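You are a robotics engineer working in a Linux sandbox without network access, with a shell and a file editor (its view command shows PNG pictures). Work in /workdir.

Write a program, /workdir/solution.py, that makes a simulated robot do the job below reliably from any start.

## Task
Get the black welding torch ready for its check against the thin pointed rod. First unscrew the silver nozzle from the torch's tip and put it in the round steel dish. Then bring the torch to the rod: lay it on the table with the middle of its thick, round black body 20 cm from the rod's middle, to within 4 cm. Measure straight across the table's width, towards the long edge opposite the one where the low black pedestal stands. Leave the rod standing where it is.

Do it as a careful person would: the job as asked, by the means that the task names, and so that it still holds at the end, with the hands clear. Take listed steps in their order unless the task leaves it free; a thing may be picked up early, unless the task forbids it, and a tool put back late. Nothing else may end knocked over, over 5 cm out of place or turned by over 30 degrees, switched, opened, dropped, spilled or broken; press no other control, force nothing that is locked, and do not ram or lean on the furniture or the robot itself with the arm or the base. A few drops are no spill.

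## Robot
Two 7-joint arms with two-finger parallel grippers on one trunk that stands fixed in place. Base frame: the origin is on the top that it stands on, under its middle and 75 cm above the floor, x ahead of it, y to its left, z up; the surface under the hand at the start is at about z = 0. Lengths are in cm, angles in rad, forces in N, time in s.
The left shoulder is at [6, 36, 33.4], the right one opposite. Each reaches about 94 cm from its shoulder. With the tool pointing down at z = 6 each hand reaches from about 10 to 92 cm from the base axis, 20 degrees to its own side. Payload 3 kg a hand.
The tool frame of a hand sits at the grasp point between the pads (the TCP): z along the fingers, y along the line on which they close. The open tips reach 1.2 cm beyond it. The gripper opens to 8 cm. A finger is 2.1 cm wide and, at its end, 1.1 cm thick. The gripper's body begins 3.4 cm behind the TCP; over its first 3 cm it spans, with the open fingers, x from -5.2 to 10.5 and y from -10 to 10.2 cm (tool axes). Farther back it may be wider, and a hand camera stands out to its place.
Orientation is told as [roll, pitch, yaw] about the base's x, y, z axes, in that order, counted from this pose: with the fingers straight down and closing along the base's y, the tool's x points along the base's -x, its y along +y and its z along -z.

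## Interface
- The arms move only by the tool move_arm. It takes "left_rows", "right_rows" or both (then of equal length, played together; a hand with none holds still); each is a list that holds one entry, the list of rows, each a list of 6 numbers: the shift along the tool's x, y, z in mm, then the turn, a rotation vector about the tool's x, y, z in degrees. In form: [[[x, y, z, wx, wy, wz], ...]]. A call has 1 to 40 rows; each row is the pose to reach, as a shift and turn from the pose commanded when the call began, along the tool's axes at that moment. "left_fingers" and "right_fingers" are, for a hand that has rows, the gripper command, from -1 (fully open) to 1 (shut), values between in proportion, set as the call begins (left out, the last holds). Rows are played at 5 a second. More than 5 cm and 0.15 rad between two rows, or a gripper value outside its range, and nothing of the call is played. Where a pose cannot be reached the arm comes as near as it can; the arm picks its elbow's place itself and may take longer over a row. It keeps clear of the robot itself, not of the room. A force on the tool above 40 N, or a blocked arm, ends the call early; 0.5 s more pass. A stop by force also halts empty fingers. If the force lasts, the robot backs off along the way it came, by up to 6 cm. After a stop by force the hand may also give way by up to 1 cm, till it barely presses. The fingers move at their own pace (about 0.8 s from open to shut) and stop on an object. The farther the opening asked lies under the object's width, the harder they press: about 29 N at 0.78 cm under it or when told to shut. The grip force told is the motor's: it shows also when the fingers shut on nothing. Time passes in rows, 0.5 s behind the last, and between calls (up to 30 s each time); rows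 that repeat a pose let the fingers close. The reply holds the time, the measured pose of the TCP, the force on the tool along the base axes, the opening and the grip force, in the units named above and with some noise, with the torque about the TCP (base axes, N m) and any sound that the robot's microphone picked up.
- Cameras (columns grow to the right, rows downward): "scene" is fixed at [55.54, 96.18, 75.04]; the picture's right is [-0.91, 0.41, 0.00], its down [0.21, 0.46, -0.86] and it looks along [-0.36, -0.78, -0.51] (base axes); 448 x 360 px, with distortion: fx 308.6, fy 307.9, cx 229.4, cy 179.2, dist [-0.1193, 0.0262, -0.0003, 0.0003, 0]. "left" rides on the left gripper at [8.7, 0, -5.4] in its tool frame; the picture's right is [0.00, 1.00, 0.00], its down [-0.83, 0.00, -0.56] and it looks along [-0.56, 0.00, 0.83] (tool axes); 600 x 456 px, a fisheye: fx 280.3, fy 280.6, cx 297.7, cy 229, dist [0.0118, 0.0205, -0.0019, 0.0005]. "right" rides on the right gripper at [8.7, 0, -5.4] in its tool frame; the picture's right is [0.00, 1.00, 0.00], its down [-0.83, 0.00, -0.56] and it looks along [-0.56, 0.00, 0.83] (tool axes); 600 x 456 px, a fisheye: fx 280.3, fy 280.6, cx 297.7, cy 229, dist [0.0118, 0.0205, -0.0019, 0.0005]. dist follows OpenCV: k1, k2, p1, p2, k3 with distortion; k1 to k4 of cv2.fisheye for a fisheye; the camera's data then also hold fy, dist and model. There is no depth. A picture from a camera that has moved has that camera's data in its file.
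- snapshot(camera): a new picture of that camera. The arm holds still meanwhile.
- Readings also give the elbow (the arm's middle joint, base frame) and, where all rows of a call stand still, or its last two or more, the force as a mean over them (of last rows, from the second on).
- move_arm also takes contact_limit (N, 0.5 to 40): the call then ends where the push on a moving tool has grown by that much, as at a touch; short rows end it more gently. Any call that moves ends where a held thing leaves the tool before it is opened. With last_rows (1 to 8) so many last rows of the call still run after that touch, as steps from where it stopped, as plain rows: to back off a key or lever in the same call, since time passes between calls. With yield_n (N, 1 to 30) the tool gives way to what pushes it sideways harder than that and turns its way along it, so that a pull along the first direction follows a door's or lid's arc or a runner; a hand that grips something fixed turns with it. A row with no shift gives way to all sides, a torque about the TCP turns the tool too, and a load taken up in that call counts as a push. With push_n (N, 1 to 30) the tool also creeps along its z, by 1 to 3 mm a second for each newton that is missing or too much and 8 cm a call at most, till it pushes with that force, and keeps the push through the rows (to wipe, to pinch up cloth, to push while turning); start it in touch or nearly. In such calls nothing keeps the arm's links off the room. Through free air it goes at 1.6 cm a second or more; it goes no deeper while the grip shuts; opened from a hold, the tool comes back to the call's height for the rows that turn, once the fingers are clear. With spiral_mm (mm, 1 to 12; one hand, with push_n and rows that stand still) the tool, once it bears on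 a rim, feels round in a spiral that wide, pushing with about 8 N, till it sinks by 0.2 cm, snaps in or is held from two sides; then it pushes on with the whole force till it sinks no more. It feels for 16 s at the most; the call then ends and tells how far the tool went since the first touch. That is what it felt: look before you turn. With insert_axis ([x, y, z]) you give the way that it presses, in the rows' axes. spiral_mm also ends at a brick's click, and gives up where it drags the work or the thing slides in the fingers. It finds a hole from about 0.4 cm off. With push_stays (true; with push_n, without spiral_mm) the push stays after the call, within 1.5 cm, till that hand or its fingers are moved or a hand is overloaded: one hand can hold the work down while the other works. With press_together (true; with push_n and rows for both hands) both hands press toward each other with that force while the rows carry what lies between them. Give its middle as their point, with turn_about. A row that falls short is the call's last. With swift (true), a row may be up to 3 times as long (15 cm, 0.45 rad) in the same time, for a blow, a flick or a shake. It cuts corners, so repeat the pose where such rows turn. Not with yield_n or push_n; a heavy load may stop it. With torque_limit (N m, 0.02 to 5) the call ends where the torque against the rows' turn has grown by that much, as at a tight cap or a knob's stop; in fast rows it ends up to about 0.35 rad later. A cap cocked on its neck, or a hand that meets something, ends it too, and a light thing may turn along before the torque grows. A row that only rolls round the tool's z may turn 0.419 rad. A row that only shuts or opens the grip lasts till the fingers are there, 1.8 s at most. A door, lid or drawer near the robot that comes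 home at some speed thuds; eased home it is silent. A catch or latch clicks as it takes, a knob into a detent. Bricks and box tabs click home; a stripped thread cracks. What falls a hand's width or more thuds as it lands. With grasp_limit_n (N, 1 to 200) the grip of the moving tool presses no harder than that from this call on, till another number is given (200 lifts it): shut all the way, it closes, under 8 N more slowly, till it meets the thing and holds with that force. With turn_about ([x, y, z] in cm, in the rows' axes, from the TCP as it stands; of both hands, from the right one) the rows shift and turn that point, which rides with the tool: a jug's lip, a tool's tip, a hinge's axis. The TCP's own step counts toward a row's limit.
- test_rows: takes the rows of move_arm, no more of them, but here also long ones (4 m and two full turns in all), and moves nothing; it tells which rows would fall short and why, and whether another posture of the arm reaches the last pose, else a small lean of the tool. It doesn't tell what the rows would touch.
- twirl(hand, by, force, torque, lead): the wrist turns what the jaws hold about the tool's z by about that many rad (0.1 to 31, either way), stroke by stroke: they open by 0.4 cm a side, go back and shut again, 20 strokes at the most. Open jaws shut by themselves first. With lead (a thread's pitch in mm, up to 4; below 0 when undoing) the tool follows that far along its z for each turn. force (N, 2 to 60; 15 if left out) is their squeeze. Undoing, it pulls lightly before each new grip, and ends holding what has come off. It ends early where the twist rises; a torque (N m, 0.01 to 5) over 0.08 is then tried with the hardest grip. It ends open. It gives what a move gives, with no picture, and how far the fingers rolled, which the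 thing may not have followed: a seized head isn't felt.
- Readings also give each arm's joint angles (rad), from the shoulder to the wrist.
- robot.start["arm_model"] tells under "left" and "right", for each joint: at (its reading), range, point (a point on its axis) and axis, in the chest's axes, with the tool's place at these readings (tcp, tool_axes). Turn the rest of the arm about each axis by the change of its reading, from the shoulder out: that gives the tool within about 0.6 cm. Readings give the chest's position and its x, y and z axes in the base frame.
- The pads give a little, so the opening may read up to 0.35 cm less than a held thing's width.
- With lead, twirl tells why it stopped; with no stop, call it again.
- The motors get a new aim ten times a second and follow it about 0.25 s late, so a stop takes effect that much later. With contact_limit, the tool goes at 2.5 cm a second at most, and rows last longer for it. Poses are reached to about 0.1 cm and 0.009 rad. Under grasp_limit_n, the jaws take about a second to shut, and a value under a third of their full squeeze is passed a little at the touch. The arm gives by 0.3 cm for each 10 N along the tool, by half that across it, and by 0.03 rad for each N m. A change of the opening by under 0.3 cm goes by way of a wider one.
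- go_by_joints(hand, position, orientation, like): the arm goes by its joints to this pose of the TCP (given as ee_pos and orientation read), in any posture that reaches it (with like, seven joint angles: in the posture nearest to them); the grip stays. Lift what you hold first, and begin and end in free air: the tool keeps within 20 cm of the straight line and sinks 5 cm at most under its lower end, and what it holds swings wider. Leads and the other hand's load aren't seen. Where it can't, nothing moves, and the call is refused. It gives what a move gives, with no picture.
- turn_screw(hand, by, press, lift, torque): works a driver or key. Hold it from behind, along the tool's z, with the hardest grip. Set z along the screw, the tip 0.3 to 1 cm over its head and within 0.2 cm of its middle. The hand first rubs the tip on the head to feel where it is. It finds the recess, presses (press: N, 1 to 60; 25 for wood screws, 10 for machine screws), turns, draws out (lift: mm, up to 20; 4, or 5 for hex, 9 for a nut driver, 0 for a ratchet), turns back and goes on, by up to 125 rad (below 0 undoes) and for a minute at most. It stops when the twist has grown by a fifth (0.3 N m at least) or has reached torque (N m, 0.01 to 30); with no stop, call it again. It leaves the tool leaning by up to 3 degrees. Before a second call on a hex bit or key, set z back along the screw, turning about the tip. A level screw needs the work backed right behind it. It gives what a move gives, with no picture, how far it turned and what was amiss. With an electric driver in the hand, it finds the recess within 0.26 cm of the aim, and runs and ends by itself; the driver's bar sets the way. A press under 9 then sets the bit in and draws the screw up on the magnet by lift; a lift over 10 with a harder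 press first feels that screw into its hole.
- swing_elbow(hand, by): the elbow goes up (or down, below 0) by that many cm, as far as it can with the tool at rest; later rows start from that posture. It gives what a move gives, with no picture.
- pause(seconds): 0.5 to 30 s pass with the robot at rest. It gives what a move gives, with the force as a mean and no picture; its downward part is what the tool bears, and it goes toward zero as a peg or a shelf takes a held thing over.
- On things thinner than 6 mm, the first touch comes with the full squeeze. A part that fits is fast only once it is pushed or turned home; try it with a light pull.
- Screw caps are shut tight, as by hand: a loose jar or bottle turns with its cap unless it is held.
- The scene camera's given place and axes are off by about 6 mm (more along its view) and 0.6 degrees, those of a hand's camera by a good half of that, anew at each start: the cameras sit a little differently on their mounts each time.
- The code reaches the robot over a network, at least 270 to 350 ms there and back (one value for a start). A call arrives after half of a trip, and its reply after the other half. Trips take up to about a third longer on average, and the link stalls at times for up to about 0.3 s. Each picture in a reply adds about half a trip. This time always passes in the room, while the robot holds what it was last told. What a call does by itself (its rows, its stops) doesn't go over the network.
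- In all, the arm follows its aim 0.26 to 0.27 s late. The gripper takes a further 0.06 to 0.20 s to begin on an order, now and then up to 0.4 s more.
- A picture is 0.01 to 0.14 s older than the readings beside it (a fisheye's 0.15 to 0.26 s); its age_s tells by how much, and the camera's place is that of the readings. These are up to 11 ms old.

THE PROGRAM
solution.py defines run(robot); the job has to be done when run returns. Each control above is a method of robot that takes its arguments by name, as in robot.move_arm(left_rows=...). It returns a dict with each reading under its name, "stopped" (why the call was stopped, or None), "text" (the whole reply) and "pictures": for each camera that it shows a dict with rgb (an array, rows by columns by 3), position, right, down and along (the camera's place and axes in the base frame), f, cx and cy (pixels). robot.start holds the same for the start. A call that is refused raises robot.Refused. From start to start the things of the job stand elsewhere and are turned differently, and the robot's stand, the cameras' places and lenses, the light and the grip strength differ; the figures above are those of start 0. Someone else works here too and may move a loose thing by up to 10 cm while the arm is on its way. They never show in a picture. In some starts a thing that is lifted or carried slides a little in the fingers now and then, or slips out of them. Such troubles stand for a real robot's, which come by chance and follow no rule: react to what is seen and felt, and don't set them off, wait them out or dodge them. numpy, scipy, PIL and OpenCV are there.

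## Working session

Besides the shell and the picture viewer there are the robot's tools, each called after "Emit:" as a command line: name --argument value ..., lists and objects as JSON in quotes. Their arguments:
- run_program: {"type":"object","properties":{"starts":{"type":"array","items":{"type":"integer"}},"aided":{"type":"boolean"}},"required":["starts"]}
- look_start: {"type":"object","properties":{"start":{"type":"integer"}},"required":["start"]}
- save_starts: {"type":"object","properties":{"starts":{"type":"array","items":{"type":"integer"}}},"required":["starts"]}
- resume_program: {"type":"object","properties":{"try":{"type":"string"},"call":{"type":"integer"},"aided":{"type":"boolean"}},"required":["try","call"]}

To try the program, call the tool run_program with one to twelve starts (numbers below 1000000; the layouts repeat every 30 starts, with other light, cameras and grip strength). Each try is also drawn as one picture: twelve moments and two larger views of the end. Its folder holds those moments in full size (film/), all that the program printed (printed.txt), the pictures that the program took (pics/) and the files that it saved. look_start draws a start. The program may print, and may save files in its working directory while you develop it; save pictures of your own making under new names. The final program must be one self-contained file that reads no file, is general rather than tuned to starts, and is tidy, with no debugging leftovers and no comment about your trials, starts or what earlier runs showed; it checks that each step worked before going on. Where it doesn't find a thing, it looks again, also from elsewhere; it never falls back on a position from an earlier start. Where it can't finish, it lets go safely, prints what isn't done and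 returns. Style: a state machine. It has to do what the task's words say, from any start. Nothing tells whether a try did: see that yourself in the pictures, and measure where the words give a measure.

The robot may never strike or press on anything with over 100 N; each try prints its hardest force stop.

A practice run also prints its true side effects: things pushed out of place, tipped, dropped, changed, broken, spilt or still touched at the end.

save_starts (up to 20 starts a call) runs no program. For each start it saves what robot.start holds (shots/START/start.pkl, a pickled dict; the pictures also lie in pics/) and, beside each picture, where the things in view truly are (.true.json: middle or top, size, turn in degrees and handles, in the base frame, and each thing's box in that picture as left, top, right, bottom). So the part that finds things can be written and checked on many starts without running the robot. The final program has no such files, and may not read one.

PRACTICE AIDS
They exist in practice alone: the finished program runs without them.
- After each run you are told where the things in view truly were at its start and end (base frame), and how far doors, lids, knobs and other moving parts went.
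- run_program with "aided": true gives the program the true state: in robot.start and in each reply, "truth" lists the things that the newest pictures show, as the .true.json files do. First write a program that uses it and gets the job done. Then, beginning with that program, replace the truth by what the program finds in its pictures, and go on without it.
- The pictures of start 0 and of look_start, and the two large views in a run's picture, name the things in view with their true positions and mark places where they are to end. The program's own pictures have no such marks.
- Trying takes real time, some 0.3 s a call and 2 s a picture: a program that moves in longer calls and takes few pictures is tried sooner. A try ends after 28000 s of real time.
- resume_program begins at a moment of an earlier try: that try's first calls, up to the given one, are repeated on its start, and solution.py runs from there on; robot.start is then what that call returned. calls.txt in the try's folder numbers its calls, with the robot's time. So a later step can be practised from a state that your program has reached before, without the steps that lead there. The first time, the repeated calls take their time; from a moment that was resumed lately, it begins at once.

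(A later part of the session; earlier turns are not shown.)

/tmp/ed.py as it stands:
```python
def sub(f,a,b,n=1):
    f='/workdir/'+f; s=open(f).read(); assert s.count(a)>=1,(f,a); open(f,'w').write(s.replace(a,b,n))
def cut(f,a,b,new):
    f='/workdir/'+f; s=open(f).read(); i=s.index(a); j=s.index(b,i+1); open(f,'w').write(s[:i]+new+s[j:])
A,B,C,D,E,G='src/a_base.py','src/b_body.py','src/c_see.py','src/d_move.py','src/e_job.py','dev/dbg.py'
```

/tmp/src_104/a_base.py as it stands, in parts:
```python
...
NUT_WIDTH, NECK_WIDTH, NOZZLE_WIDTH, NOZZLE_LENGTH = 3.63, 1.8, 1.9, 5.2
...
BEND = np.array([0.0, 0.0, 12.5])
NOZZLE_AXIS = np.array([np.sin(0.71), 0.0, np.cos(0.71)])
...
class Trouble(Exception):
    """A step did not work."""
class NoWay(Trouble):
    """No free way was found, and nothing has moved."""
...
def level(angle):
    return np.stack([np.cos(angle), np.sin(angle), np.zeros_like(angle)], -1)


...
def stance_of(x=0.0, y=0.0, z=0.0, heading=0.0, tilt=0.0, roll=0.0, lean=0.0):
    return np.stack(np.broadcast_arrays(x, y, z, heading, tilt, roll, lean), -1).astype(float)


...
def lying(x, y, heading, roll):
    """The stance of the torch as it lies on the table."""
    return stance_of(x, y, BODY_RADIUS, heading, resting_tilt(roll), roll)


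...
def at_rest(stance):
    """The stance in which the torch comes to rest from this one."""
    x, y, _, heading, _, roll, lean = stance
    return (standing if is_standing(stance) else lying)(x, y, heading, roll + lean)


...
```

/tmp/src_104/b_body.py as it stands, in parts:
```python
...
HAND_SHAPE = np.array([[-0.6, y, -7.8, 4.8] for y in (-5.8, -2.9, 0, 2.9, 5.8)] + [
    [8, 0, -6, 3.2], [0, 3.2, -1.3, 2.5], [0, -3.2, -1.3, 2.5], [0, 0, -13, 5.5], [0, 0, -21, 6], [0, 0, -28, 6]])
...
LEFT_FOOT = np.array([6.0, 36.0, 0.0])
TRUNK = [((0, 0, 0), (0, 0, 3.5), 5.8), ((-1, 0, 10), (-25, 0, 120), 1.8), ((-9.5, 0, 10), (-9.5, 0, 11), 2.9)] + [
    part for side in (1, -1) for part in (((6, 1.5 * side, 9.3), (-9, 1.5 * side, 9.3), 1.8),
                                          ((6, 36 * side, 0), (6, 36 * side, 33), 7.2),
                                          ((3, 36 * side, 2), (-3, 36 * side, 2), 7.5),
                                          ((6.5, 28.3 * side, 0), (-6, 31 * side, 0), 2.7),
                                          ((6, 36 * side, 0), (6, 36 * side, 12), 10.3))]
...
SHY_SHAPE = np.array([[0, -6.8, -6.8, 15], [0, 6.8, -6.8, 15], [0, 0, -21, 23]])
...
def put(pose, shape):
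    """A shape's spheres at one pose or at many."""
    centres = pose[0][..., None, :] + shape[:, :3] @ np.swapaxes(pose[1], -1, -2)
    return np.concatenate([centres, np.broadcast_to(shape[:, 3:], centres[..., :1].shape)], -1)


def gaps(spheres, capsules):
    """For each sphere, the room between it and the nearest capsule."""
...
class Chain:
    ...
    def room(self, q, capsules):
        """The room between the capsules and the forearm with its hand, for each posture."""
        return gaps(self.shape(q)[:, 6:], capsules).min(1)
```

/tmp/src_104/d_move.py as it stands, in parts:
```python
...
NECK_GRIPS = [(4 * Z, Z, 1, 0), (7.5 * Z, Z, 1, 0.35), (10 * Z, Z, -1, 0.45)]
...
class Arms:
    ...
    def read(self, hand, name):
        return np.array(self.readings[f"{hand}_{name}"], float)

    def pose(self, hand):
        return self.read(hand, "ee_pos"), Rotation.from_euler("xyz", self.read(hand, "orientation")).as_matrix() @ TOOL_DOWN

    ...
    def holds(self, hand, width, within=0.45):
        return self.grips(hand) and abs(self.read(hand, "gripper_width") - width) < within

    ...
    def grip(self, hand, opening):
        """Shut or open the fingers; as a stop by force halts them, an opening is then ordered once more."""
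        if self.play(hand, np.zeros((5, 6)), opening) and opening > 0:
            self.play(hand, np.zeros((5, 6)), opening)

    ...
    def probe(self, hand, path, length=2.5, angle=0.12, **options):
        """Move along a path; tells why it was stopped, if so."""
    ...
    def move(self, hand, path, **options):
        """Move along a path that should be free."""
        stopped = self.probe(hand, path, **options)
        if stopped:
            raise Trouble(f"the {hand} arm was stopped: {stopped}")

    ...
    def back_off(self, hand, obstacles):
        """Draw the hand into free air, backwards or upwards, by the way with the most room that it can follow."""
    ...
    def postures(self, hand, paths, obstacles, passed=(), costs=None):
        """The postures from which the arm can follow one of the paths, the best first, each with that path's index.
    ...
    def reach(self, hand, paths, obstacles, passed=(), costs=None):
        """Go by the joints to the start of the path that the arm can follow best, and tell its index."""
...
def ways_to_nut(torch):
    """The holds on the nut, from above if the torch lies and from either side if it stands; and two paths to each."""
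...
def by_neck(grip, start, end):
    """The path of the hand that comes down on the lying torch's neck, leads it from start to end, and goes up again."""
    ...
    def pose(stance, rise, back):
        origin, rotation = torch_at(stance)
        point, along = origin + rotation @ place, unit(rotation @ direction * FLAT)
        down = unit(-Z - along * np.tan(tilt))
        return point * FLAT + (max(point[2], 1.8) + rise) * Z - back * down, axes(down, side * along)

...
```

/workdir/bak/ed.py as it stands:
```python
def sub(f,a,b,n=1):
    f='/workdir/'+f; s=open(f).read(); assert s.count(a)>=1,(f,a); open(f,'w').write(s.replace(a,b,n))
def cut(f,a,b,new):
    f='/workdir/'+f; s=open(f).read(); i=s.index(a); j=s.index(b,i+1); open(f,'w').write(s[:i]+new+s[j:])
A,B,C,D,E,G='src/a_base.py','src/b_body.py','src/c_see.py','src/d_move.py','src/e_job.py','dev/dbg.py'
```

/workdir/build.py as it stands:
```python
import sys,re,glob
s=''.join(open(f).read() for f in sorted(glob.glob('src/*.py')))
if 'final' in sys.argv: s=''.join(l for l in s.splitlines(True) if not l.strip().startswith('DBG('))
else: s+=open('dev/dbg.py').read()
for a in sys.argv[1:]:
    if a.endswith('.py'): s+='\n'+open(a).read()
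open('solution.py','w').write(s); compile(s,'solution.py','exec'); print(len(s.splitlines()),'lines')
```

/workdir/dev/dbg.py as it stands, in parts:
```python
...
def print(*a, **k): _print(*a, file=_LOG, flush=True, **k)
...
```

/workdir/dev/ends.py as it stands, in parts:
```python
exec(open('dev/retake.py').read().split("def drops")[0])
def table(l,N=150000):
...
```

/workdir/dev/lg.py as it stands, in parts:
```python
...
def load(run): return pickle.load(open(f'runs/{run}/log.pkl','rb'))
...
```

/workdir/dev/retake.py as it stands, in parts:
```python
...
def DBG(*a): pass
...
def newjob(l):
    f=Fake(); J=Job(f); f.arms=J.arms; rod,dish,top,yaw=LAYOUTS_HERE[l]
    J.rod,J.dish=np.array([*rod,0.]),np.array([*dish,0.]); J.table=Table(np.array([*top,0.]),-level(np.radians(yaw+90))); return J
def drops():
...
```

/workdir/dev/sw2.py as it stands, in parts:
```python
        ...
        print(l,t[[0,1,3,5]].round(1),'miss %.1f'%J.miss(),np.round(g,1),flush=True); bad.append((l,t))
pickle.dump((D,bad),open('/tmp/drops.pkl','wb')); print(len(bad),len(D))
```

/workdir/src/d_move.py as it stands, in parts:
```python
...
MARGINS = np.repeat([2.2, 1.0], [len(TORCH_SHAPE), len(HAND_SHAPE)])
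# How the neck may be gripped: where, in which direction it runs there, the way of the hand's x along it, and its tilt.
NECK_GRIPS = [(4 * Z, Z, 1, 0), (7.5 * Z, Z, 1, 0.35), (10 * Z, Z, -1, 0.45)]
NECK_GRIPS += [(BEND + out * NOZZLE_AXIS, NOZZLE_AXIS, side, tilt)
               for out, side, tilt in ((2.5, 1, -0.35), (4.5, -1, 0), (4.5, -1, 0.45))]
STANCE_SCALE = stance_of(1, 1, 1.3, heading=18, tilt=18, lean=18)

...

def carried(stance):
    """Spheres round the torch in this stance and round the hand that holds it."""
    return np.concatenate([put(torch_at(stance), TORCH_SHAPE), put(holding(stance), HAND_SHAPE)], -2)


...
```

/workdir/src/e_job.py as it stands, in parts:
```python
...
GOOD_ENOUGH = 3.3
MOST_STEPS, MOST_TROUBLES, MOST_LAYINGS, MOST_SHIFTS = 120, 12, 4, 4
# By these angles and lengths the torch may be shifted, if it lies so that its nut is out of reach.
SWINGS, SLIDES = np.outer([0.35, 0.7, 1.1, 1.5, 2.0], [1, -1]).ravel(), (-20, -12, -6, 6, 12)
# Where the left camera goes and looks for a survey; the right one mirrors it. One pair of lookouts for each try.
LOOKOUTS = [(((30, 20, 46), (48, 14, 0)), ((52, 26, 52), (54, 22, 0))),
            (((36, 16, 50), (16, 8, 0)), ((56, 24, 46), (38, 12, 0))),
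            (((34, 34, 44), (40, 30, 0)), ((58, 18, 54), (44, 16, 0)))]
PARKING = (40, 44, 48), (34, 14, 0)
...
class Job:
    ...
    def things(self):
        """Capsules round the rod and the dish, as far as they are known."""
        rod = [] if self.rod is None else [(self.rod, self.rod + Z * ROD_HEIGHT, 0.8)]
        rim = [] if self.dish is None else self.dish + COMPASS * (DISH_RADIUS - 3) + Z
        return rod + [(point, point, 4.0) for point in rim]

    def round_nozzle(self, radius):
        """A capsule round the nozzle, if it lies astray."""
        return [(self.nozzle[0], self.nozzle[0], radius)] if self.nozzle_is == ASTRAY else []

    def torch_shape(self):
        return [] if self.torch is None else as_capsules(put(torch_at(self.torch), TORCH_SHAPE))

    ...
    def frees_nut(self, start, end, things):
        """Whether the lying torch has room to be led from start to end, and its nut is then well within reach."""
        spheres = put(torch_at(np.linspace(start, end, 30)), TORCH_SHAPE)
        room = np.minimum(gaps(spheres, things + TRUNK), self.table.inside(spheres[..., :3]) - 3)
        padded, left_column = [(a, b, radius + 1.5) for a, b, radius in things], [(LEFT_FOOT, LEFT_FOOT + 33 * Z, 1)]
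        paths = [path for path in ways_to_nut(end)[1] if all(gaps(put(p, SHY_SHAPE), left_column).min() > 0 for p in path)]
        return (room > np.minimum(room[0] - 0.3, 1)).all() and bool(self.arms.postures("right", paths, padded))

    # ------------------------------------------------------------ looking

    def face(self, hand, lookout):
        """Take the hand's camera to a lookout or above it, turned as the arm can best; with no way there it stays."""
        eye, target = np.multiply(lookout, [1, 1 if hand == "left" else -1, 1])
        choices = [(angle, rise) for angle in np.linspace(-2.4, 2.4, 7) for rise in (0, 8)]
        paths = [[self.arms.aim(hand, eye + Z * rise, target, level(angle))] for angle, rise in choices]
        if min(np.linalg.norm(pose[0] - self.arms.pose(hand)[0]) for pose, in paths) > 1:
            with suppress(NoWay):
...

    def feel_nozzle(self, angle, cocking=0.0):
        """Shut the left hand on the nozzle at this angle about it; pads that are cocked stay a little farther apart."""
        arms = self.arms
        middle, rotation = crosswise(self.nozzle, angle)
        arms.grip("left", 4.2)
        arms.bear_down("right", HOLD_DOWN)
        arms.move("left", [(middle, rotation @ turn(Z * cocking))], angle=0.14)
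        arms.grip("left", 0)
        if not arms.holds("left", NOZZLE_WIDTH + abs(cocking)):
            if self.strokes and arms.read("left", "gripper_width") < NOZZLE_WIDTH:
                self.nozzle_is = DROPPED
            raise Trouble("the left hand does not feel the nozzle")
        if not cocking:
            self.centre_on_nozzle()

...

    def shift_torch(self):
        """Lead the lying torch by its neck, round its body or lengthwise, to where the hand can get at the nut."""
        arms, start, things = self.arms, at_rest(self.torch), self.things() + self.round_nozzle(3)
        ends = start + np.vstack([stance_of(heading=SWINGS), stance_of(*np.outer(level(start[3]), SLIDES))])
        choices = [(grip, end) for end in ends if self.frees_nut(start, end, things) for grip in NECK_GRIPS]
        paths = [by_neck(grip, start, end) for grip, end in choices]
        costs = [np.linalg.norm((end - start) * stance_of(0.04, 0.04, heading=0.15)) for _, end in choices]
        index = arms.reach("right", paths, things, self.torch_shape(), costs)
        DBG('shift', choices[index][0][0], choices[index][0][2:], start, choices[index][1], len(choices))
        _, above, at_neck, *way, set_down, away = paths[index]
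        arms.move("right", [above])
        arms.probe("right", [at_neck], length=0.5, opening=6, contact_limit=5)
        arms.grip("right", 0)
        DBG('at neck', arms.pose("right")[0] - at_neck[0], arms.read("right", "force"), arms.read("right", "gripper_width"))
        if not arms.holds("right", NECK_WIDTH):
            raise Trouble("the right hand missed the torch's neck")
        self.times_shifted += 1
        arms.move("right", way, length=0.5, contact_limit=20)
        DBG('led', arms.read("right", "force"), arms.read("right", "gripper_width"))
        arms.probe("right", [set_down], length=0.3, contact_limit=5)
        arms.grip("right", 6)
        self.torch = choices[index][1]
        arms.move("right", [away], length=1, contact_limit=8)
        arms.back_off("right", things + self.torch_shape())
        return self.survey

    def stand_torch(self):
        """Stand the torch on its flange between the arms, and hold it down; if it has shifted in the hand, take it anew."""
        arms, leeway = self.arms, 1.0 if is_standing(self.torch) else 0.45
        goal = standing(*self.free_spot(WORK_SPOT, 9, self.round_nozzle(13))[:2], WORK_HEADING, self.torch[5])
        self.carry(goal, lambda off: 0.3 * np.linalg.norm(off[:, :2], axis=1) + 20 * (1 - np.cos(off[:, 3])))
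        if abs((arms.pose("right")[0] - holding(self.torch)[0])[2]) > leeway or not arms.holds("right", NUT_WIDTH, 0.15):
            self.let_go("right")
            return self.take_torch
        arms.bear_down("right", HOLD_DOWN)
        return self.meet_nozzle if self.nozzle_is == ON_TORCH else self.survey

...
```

```bash
cd /workdir; for s in 37 49 53 51; do echo "#### $s"; grep -v "  fit\|mount\|table\|reach \|bear \|carry \|test \|back off\|rolls\|nozzle\|dish\|rod \|postures\|== survey\|== recover\|lifted\|carried\|touched\|  stop " runs/105_start$s/log.txt | awk '/MODE drop/{p=1} p' | sed 's/REFUSED.*/REFUSED/' | uniq -c | cut -c5-150 | tr -s ' ' | head -42; done
```

```text
#### 37
 1 MODE drop [26.14 -4.55 12.15 1.85 1.06 1.42 0.15] 3.1
 1 Trouble: dropped on purpose
 1 TRUE welding torch [12. 11.6 3.9] -154.0 92
 1 == take_torch call 40 t 108.2
 6 REFUSED
 1 == shift_torch call 48 t 119.8
 1 Trouble: the right arm finds no free way
 1 == take_torch call 58 t 137.3
 5 REFUSED
 1 == shift_torch call 65 t 147.4
 1 Trouble: the right arm finds no free way
 1 == take_torch call 75 t 164.2
 5 REFUSED
 1 == shift_torch call 82 t 173.5
 1 Trouble: the right arm finds no free way
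 1 == take_torch call 92 t 190.2
 2 REFUSED
 1 == shift_torch call 96 t 199.9
 1 Trouble: the right arm finds no free way
 1 == take_torch call 106 t 215.8
 5 REFUSED
 1 == shift_torch call 113 t 226.8
 1 Trouble: the right arm finds no free way
 1 == give_up call 113 t 226.8
 1 Not done: the torch does not lie at its place by the rod.
#### 49
 1 MODE drop [29.34 -1.28 10.26 1.81 1.04 1.42 0.04] 4.5
 1 SOUND 46 heard: thud
 1 Trouble: dropped on purpose
 1 TRUE welding torch [27.9 14.1 4.6] -31.0 82
 1 == take_torch call 58 t 155.0
 1 REFUSED
 1 == shift_torch call 61 t 164.1
 1 shift [0. 0. 4.] (1, 0) [26.3 4.86 4.9 1.74 1.76 1.42 0. ] [27.34 -1.05 4.9 1.74 1.76 1.42 0. ] 18
 1 at neck [ 0.06 -0.1 -0.1 ] [1.5 0.7 0.7] 1.83
 1 led [-1.4 8.1 2.8] 1.82
 1 TRUE welding torch [28.5 9.4 4.6] -32.0 82
 1 == take_torch call 79 t 207.3
 3 REFUSED
 1 == shift_torch call 84 t 216.7
 1 shift [0. 0. 7.5] (1, 0.35) [26.82 0.17 4.9 1.73 1.76 1.42 0. ] [26.82 0.17 4.9 1.38 1.76 1.42 0. ] 36
 1 at neck [ 0.14 -0.02 0.04] [-0.5 -1. 0. ] 1.81
 1 led [-1.2 -3.4 -2.1] 1.81
 1 TRUE welding torch [31.6 8.5 4.6] -52.0 82
 1 == take_torch call 102 t 260.7
 1 sight [27.17 0.73 4.9 1.39 1.76 1.42 0. ] 0.57 moved [0.27 0.42 0. 0. ]
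 1 sight [27.03 0.71 4.9 1.38 1.76 1.42 0. ] 0.56 moved [-0.14 -0.02 0. -0.01]
 1 at nut [-0.03 -0.03 0.06] [-0.4 0.3 0.2]
 1 shut [ 1.53 1.94 -0.07] 3.62 32.1
 1 == lay_torch call 110 t 282.4
 1 == check call 119 t 313.3
 1 TRUE welding torch [27.8 13.8 4.6] -60.0 82
 1 sight [22.39 6.62 4.9 1.26 1.76 1.42 0. ] 0.53 moved [0.54 1.03 0. 0.01]
 1 check [22.39 6.62 4.9 1.26 1.76 1.42 0. ] [41.58 6.15 0. ] 1.15
#### 53
 1 MODE drop [26.96 2.81 9.68 1.96 1.07 1.42 0.15] -1.9
 1 SOUND 30 heard: thud
 1 Trouble: dropped on purpose
 1 TRUE welding torch [27.5 18.7 2.8] -14.0 110
 1 == take_torch call 41 t 112.2
 1 == shift_torch call 43 t 124.0
 1 REFUSED
 1 Trouble: the right arm finds no free way
 1 == take_torch call 54 t 139.8
 1 == shift_torch call 56 t 149.8
 1 REFUSED
 1 Trouble: the right arm finds no free way
 1 == take_torch call 67 t 166.2
 1 == shift_torch call 69 t 175.5
 1 shift [0. 0. 4.] (1, 0) [29.33 10.01 4.9 2.13 1.64 1.95 0. ] [32.53 4.93 4.9 2.13 1.64 1.95 0. ] 12
 1 at neck [-0.09 0.05 -0.02] [0.6 0.6 0.5] 1.83
 1 led [-1.2 3.8 -4.4] 1.83
 1 TRUE welding torch [30.3 14. 3. ] -13.0 109
 1 == take_torch call 87 t 221.2
 2 REFUSED
 1 == shift_torch call 91 t 231.9
 1 shift [ 1.63 0. 14.4 ] (1, -0.35) [32.2 5.29 4.9 2.15 1.64 1.95 0. ] [32.2 5.29 4.9 2.5 1.64 1.95 0. ] 30
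 1 at neck [0.13 0.06 0.22] [ 1.8 1. -0.5] 2.0
 1 led [-1.2 2.6 -0.3] 1.98
 1 TRUE welding torch [27. 13. 3.1] 7.0 107
 1 == take_torch call 110 t 281.2
 3 REFUSED
 1 sight [31.58 5.41 4.9 2.47 1.64 2.25 -0.3 ] 0.73 moved [-0.03 0.11 0. -0.01]
 1 sight [31.54 5.39 4.9 2.47 1.64 2.25 -0.3 ] 0.59 moved [-0.04 -0.03 0. 0. ]
 1 at nut [-0.09 0.12 0.15] [-0.2 -1.8 1.8]
 1 shut [-1.11 1.56 -0.49] 3.65 27.4
 1 == lay_torch call 121 t 305.1
 1 == check call 136 t 349.4
 1 TRUE welding torch [27.8 15.8 2.7] -79.0 117
 1 sight [21.72 9.61 4.9 1.09 1.58 2.25 0. ] 0.7 moved [-0.05 0.27 0. -0.01]
 1 check [21.72 9.61 4.9 1.09 1.58 2.25 0. ] [41.69 9.31 0. ] 0.31
#### 51
 1 MODE drop [24.76 -0.73 11.2 1.99 1.04 1.42 0.19] -3.2
 1 SOUND 30 heard: thud
 1 Trouble: dropped on purpose
 1 TRUE welding torch [23.8 16. 3.9] -20.0 92
 1 == take_torch call 41 t 110.3
 1 == shift_torch call 43 t 122.2
 1 shift [0. 0. 4.] (1, 0) [23.58 6.74 4.9 1.93 1.76 1.42 0. ] [23.58 6.74 4.9 1.23 1.76 1.42 0. ] 24
 1 at neck [0.02 0.12 0.01] [-1.1 0. 0.6] 1.82
 1 led [-2.1 -1.3 -2.8] 1.82
 1 TRUE welding torch [29.8 14. 3.9] -61.0 92
 1 == take_torch call 61 t 168.5
 1 == shift_torch call 63 t 177.8
 1 shift [ 2.93 0. 15.91] (-1, 0) [23.67 7.13 4.9 1.22 1.76 1.42 0. ] [23.67 7.13 4.9 0.87 1.76 1.42 0. ] 24
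 1 at neck [-0.06 -0.03 0.07] [-0.7 -0.5 -0.4] 1.97
 1 led [ 0.3 3.2 -1.8] 1.97
 1 TRUE welding torch [32. 11.5 3.9] -82.0 92
 1 == take_torch call 81 t 219.8
 1 sight [23.86 7.22 4.9 0.86 1.76 1.12 0.3 ] 0.67 moved [-0.13 -0.03 0. 0. ]
 1 sight [23.74 7.77 4.9 0.83 1.76 1.12 0.3 ] 0.5 moved [-0.11 0.55 0. -0.03]
 1 at nut [0.08 0.07 0.08] [ 0.2 -0.1 -0.4]
 1 shut [-0.74 -2.99 -2.52] 3.61 41.0
 1 == lay_torch call 89 t 244.2
 1 == check call 100 t 282.0
 1 TRUE welding torch [24.7 10.9 4.6] -58.0 82
 1 sight [19.36 3.34 4.9 1.28 1.78 1.12 0. ] 0.64 moved [0.3 0.03 0. 0.03]
 1 check [19.36 3.34 4.9 1.28 1.78 1.12 0. ] [39.2 3.49 0. ] 0.43
```

View /workdir/runs/105_start37/film.png

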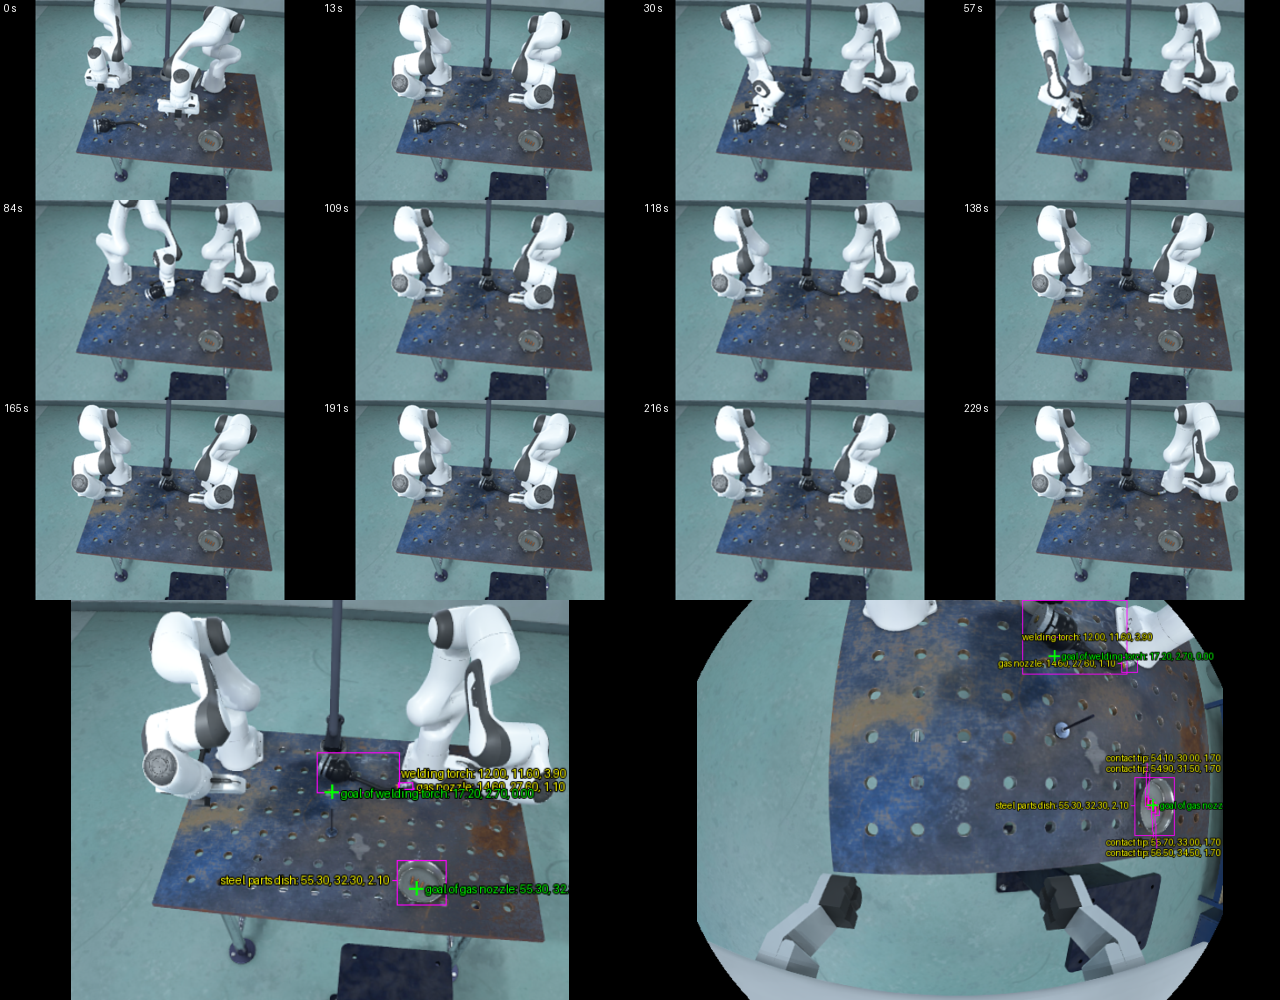

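```bash
cd /workdir; grep "  fit" runs/105_start37/log.txt | awk 'NF>9' | tail -1; cat > dev/sw6.py <<'E'
__name__='x'; exec(open('dev/retake.py').read())
D,bad=pickle.load(open('/tmp/drops.pkl','rb')); part=int(sys.argv[1])
COL=[(LEFT_FOOT,LEFT_FOOT+33*Z,0)]
def okshy(path,m=0): return all(gaps(put(p,SHY_SHAPE),COL).min()>m for p in path)
ids={id(t) for _,t in bad}; keys={tuple(t) for _,t in bad}
extra=[(l,t) for l,t in D if tuple(t) not in keys and not okshy(ways_to_nut(t)[1][1])]
real=[(7,lying(13.2,2.5,1.32,-1.42)),(19,lying(26.3,4.86,1.74,1.42)),(23,lying(29.33,10,2.13,1.95)),(21,lying(23.58,6.74,1.93,1.42)),(11,lying(34.7,-10.6,0.71,1.42)),(7,lying(26.94,1.82,1.94,1.95))]
cases=real+bad+extra; out={}
for i,(l,t) in enumerate(cases):
    if i%2!=part: continue
    J=newjob(l); J.torch=t; J.face('left',PARKING); J.face('right',LOOKOUTS[0][1]); things=J.things(); t0=time.time()
    if J.arms.postures('right',[p for p in ways_to_nut(t)[1] if okshy(p)],things,J.torch_shape()): continue
    moves=[(d,a) for d in (0,-20,-10,10,20) for a in (0,.5,-.5,1,-1,1.6,-1.6)]
    res={}
    for d,a in sorted(moves,key=lambda m:(m[0]*m[1]!=0,abs(m[0])*.04+abs(m[1])*.3)):
        kind='arc' if d*a else 'pure'
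        if res: break
        end=t+stance_of(*level(t[3]+a/2)*d,heading=a)
        if J.frees_nut(t,end,things) and J.arms.postures('right',[p for p in (by_neck(g,t,end) for g in NECK_GRIPS) if okshy(p)],things,J.torch_shape()): res[kind]=(d,a)
    print(i,l,t[[0,1,3,5]].round(1),res,'%.0fs'%(time.time()-t0),flush=True)
E
(timeout 560 python3 dev/sw6.py 0 > /tmp/a.txt 2>&1 & timeout 560 python3 dev/sw6.py 1 > /tmp/b.txt 2>&1; wait); cat /tmp/a.txt /tmp/b.txt | sort -n > /tmp/c.txt; wc -l < /tmp/c.txt; grep -c pure /tmp/c.txt; grep -c arc /tmp/c.txt; head -6 /tmp/c.txt | tr -s ' '; grep -v pure /tmp/c.txt | tr -s ' '
```

```text
      fit [13.32  2.36  4.9   1.3   1.76 -1.42  0.  ] 0.51 0.28
88
63
10
0 7 [13.2 2.5 1.3 -1.4] {'arc': (10, -1)} 0s
1 19 [26.3 4.9 1.7 1.4] {'pure': (-10, 0)} 1s
2 23 [29.3 10. 2.1 2. ] {'pure': (-10, 0)} 0s
3 21 [23.6 6.7 1.9 1.4] {'pure': (-10, 0)} 0s
4 11 [ 34.7 -10.6 0.7 1.4] {} 3s
6 2 [28. -6.1 1.1 1.4] {'pure': (0, 1)} 1s
0 7 [13.2 2.5 1.3 -1.4] {'arc': (10, -1)} 0s
4 11 [ 34.7 -10.6 0.7 1.4] {} 3s
9 4 [41.4 12.6 1.8 -1.4] {} 1s
11 6 [ 26.6 -12.6 -1.5 1.4] {} 3s
16 11 [ 37.8 -18.2 1.3 -1.4] {} 1s
20 14 [31.2 -9.3 1.5 -1.4] {} 1s
27 19 [18.9 -5.5 2. -1.4] {} 3s
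30 23 [40.8 -6.7 1.7 1.4] {'arc': (-10, 0.5)} 1s
35 4 [44.1 14.9 1.6 -1.4] {'arc': (-10, -1)} 1s
36 5 [22.9 7.5 -1.3 -1.4] {} 2s
41 10 [18.8 -4.6 2.1 -1.4] {} 2s
43 17 [ 34.3 -21.9 2. 1.4] {'arc': (-20, 1)} 2s
46 18 [21.9 -8.4 2.2 -1.4] {} 1s
49 20 [17.5 19.3 1.1 -1.4] {} 1s
57 4 [44.3 14.1 1.7 -1.4] {'arc': (-10, -0.5)} 1s
58 4 [21.6 15.4 0.2 1.4] {'arc': (-10, -0.5)} 1s
60 5 [19.4 0.7 -2.1 -1.4] {} 3s
61 6 [ 34.4 -17.7 -1.9 1.4] {} 3s
65 7 [26.2 -3.3 0.9 1.4] {'arc': (-10, 1)} 1s
68 10 [17.8 -2.3 2.3 -1.4] {} 2s
70 12 [ 3.6 -10.8 0.7 1.4] {} 0s
71 14 [17.2 -5.2 2.1 -1.4] {} 2s
73 17 [ 37.4 -21.2 2.2 1.4] {'arc': (-10, 0.5)} 1s
97 25 [26.1 3.2 2.3 1.4] {'arc': (10, -1.6)} 2s
103 20 [30.9 -0.1 2.2 1.4] {'arc': (-10, 0.5)} 1s
```

```bash
cd /workdir; cat > dev/sw7.py <<'E'
__name__='x'; exec(open('dev/retake.py').read())
COL=[(LEFT_FOOT,LEFT_FOOT+33*Z,0)]
for l,t in [(11,lying(34.7,-10.6,0.71,1.42)),(6,lying(26.6,-12.6,-1.5,1.42)),(19,lying(18.9,-5.5,2.0,-1.42))]:
  J=newjob(l); J.torch=t; J.face('left',PARKING); J.face('right',LOOKOUTS[0][1]); things=J.things()
  print(l,'take',len(J.arms.postures('right',ways_to_nut(t)[1],things,J.torch_shape())),np.array([[min(gaps(put(p,HAND_SHAPE),c).min() for p in by_neck(g,t,t)[:3]) for g in NECK_GRIPS] for c in (things,TRUNK,J.torch_shape()[:2])]).round(1).tolist(), [len(J.arms.postures('right',[by_neck(g,t,t)],things,J.torch_shape())) for g in NECK_GRIPS])
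  for d in (0,-20,-10,10,20):
    print('  ',d,[(a,[len(J.arms.postures('right',[by_neck(g,t,end)],things,J.torch_shape())) for g in NECK_GRIPS]) for a in (0,.5,-.5,1,-1,1.6,-1.6) for end in [t+stance_of(*level(t[3]+a/2)*d,heading=a)] if J.frees_nut(t,end,things)][:3])
E
python3 dev/sw7.py
```

```text
11 take 0 [[-4.5, -0.6, -0.2, -1.4, -0.8, -0.6], [25.7, 30.4, 32.5, 32.2, 34.3, 37.7], [1.6, 6.8, 4.8, 5.6, 8.2, 11.3]] [0, 0, 0, 0, 0, 0]
   0 [(-0.5, [0, 0, 0, 0, 0, 0]), (-1, [0, 0, 0, 0, 0, 0]), (-1.6, [0, 0, 0, 0, 0, 0])]
   -20 [(0.5, [0, 0, 0, 0, 0, 0]), (-0.5, [0, 0, 0, 0, 0, 0]), (-1, [0, 0, 0, 0, 0, 0])]
   -10 [(-0.5, [0, 0, 0, 0, 0, 0]), (-1, [0, 0, 0, 0, 0, 0]), (-1.6, [0, 0, 0, 0, 0, 0])]
   10 []
   20 []
6 take 1 [[20.3, 26.4, 24.3, 23.3, 28.3, 31.2], [5.4, 2.1, 1.3, 3.8, -0.3, -4.1], [1.6, 6.8, 4.8, 5.6, 8.2, 11.3]] [0, 0, 0, 0, 0, 0]
   0 [(0.5, [0, 0, 0, 0, 0, 0]), (1, [0, 0, 0, 0, 0, 0]), (1.6, [0, 0, 0, 0, 0, 0])]
   -20 []
   -10 [(0.5, [0, 0, 0, 0, 0, 0]), (1, [0, 0, 0, 0, 0, 0])]
   10 [(1, [0, 0, 0, 0, 0, 0]), (1.6, [0, 0, 0, 0, 0, 0])]
   20 []
19 take 0 [[16.0, 19.1, 21.9, 20.4, 23.7, 27.0], [-2.6, -1.5, -0.8, -1.1, 0.2, -0.1], [1.6, 6.8, 4.8, 5.6, 8.2, 11.3]] [0, 0, 0, 0, 1, 0]
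   0 [(-0.5, [0, 0, 0, 0, 1, 0]), (-1, [0, 0, 0, 0, 2, 0]), (-1.6, [0, 0, 0, 0, 0, 0])]
   -20 [(0, [0, 0, 0, 0, 0, 0]), (-0.5, [0, 0, 0, 0, 0, 0])]
   -10 [(0, [0, 0, 0, 0, 0, 0]), (-0.5, [0, 0, 0, 0, 0, 0]), (-1, [0, 0, 0, 0, 2, 0])]
   10 [(-1, [0, 0, 0, 0, 2, 0])]
   20 []
```

```bash
cd /workdir; cat > /tmp/e103.py <<'E'
exec(open('/tmp/ed.py').read())
cut(D,"# How the neck may be gripped","STANCE_SCALE =",'''# How the neck may be gripped: where, in which direction it runs there, the way of the hand's x along it, and its tilt.
NECK_PLACES = [(up * Z, Z) for up in (4, 7, 10)] + [(BEND + out * NOZZLE_AXIS, NOZZLE_AXIS) for out in (2.5, 4.5)]
NECK_GRIPS = [(*place, side, tilt) for place in NECK_PLACES
              for side, tilt in ((1, -0.35), (1, 0), (1, 0.3), (-1, 0), (-1, 0.25), (-1, 0.5))]
''')
sub(D,'''def carried(stance):''','''def clear_of_left_arm(paths):
    """Those paths of the right hand that keep the distance from the left arm's column that the robot wants."""
    column = [(LEFT_FOOT, LEFT_FOOT + 33 * Z, 1)]
    return [path for path in paths if all(gaps(put(pose, SHY_SHAPE), column).min() > 0 for pose in path)]


def carried(stance):''')
cut(E,"        padded, left_column","    # ------------------------------------------------------------ looking",'''        paths, padded = clear_of_left_arm(ways_to_nut(end)[1]), [(a, b, radius + 1.5) for a, b, radius in things]
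        return (room > np.minimum(room[0] - 0.3, 1)).all() and bool(self.arms.postures("right", paths, padded))

''')
cut(E,"    def shift_torch(self):","    def stand_torch(self):",'''    def shift_torch(self):
        """Shift the lying torch by its neck, as little as will do, to where the hand can get at the nut."""
        start, things, shape = at_rest(self.torch), self.things() + self.round_nozzle(3), self.torch_shape()
        grips = [grip for grip in NECK_GRIPS if gaps(put(by_neck(grip, start, start)[2], HAND_SHAPE), shape[:2]).min() > 1]
        for slide, swing in SHIFTS:
            end = start + stance_of(*level(start[3] + swing / 2) * slide, heading=swing)
            if self.frees_nut(start, end, things):
                paths = clear_of_left_arm([by_neck(grip, start, end) for grip in grips])
                with suppress(NoWay):
                    self.lead(paths[self.arms.reach("right", paths, things, shape)], end)
                    return self.survey
        raise NoWay("the right hand gets at neither the torch's nut nor its neck")

''')
sub(E,"    def feel_nozzle(self",'''    def lead(self, path, end):
        """Take the lying torch by its neck, lead it over the table along this path to its end, and let it go."""
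        arms, (_, above, at_neck, *way, set_down, away) = self.arms, path
        DBG('shift', at_neck[0], at_neck[1][:, 0], self.torch, end)
        arms.move("right", [above])
        arms.probe("right", [at_neck], length=0.5, opening=6, contact_limit=5)
        arms.grip("right", 0)
        DBG('at neck', arms.pose("right")[0] - at_neck[0], arms.read("right", "force"), arms.read("right", "gripper_width"))
        if not arms.holds("right", NECK_WIDTH):
            raise Trouble("the right hand missed the torch's neck")
        self.times_shifted += 1
        arms.move("right", way, length=0.5, contact_limit=20)
        DBG('led', arms.read("right", "force"), arms.read("right", "gripper_width"))
        arms.probe("right", [set_down], length=0.3, contact_limit=5)
        arms.grip("right", 6)
        self.torch = end
        arms.move("right", [away], length=1, contact_limit=8)
        arms.back_off("right", self.things() + self.torch_shape())

    def feel_nozzle(self''')
cut(E,"# By these angles and lengths","# Where the left camera",'''# By these lengths and angles, the least first, the torch may be shifted if it lies so that its nut is out of reach.
SHIFTS = sorted(((slide, swing) for slide in (0, -10, 10, -20, 20) for swing in (0, 0.5, -0.5, 1, -1, 1.6, -1.6)),
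                key=lambda shift: abs(shift[0]) / 10 + abs(shift[1]))[1:]
''')
sub(E,"MOST_SHIFTS = 120, 12, 4, 4","MOST_SHIFTS = 120, 12, 4, 6")
E
python3 /tmp/e103.py; cat > dev/sw8.py <<'E'
__name__='x'; exec(open('dev/retake.py').read())
D,bad=pickle.load(open('/tmp/drops.pkl','rb')); part=int(sys.argv[1])
keys={tuple(t) for _,t in bad}; COL=[(LEFT_FOOT,LEFT_FOOT+33*Z,0)]
def okshy(path,m=0): return all(gaps(put(p,SHY_SHAPE),COL).min()>m for p in path)
extra=[(l,t) for l,t in D if tuple(t) not in keys and not okshy(ways_to_nut(t)[1][1])]
real=[(7,lying(13.2,2.5,1.32,-1.42)),(19,lying(26.3,4.86,1.74,1.42)),(23,lying(29.33,10,2.13,1.95)),(21,lying(23.58,6.74,1.93,1.42)),(11,lying(34.7,-10.6,0.71,1.42)),(7,lying(26.94,1.82,1.94,1.95))]
for i,(l,t) in enumerate(real+bad+extra):
    if i%2!=part: continue
    J=newjob(l); J.torch=t; J.face('left',PARKING); J.face('right',LOOKOUTS[0][1]); t0=time.time(); res=[]
    if J.arms.postures('right',[p for p in ways_to_nut(t)[1] if okshy(p)],J.things(),J.torch_shape()): continue
    J.lead=lambda path,end: res.append((end-t)[[0,1,3]].round(1))
    try: J.shift_torch()
    except NoWay: res='NOWAY'
    print(i,l,t[[0,1,3,5]].round(1),res,'%.0fs'%(time.time()-t0),flush=True)
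E
(timeout 570 python3 dev/sw8.py 0 > /tmp/a.txt 2>&1 & timeout 570 python3 dev/sw8.py 1 > /tmp/b.txt 2>&1; wait); cat /tmp/a.txt /tmp/b.txt | sort -n > /tmp/c.txt; wc -l < /tmp/c.txt; head -6 /tmp/c.txt | tr -s ' '; echo; grep NOWAY /tmp/c.txt | tr -s ' '
```

```text
88
0 7 [13.2 2.5 1.3 -1.4] [array([ 6.8, 7.3, -1. ])] 1s
1 19 [26.3 4.9 1.7 1.4] [array([ 0. , 0. , -0.5])] 0s
2 23 [29.3 10. 2.1 2. ] [array([ 5.3, -8.5, 0. ])] 1s
3 21 [23.6 6.7 1.9 1.4] [array([ 3.5, -9.4, 0. ])] 1s
4 11 [ 34.7 -10.6 0.7 1.4] [array([ 0. , 0. , -0.5])] 1s
6 2 [28. -6.1 1.1 1.4] [array([0., 0., 1.])] 1s

9 4 [41.4 12.6 1.8 -1.4] NOWAY 1s
11 6 [ 26.6 -12.6 -1.5 1.4] NOWAY 6s
20 14 [31.2 -9.3 1.5 -1.4] NOWAY 1s
27 19 [18.9 -5.5 2. -1.4] NOWAY 5s
36 5 [22.9 7.5 -1.3 -1.4] NOWAY 3s
41 10 [18.8 -4.6 2.1 -1.4] NOWAY 3s
46 18 [21.9 -8.4 2.2 -1.4] NOWAY 2s
49 20 [17.5 19.3 1.1 -1.4] NOWAY 1s
60 5 [19.4 0.7 -2.1 -1.4] NOWAY 5s
61 6 [ 34.4 -17.7 -1.9 1.4] NOWAY 5s
68 10 [17.8 -2.3 2.3 -1.4] NOWAY 3s
70 12 [ 3.6 -10.8 0.7 1.4] NOWAY 0s
71 14 [17.2 -5.2 2.1 -1.4] NOWAY 3s
```

```bash
cd /workdir; python3 build.py dev/x_drop.py
```

```text
1546 lines
```

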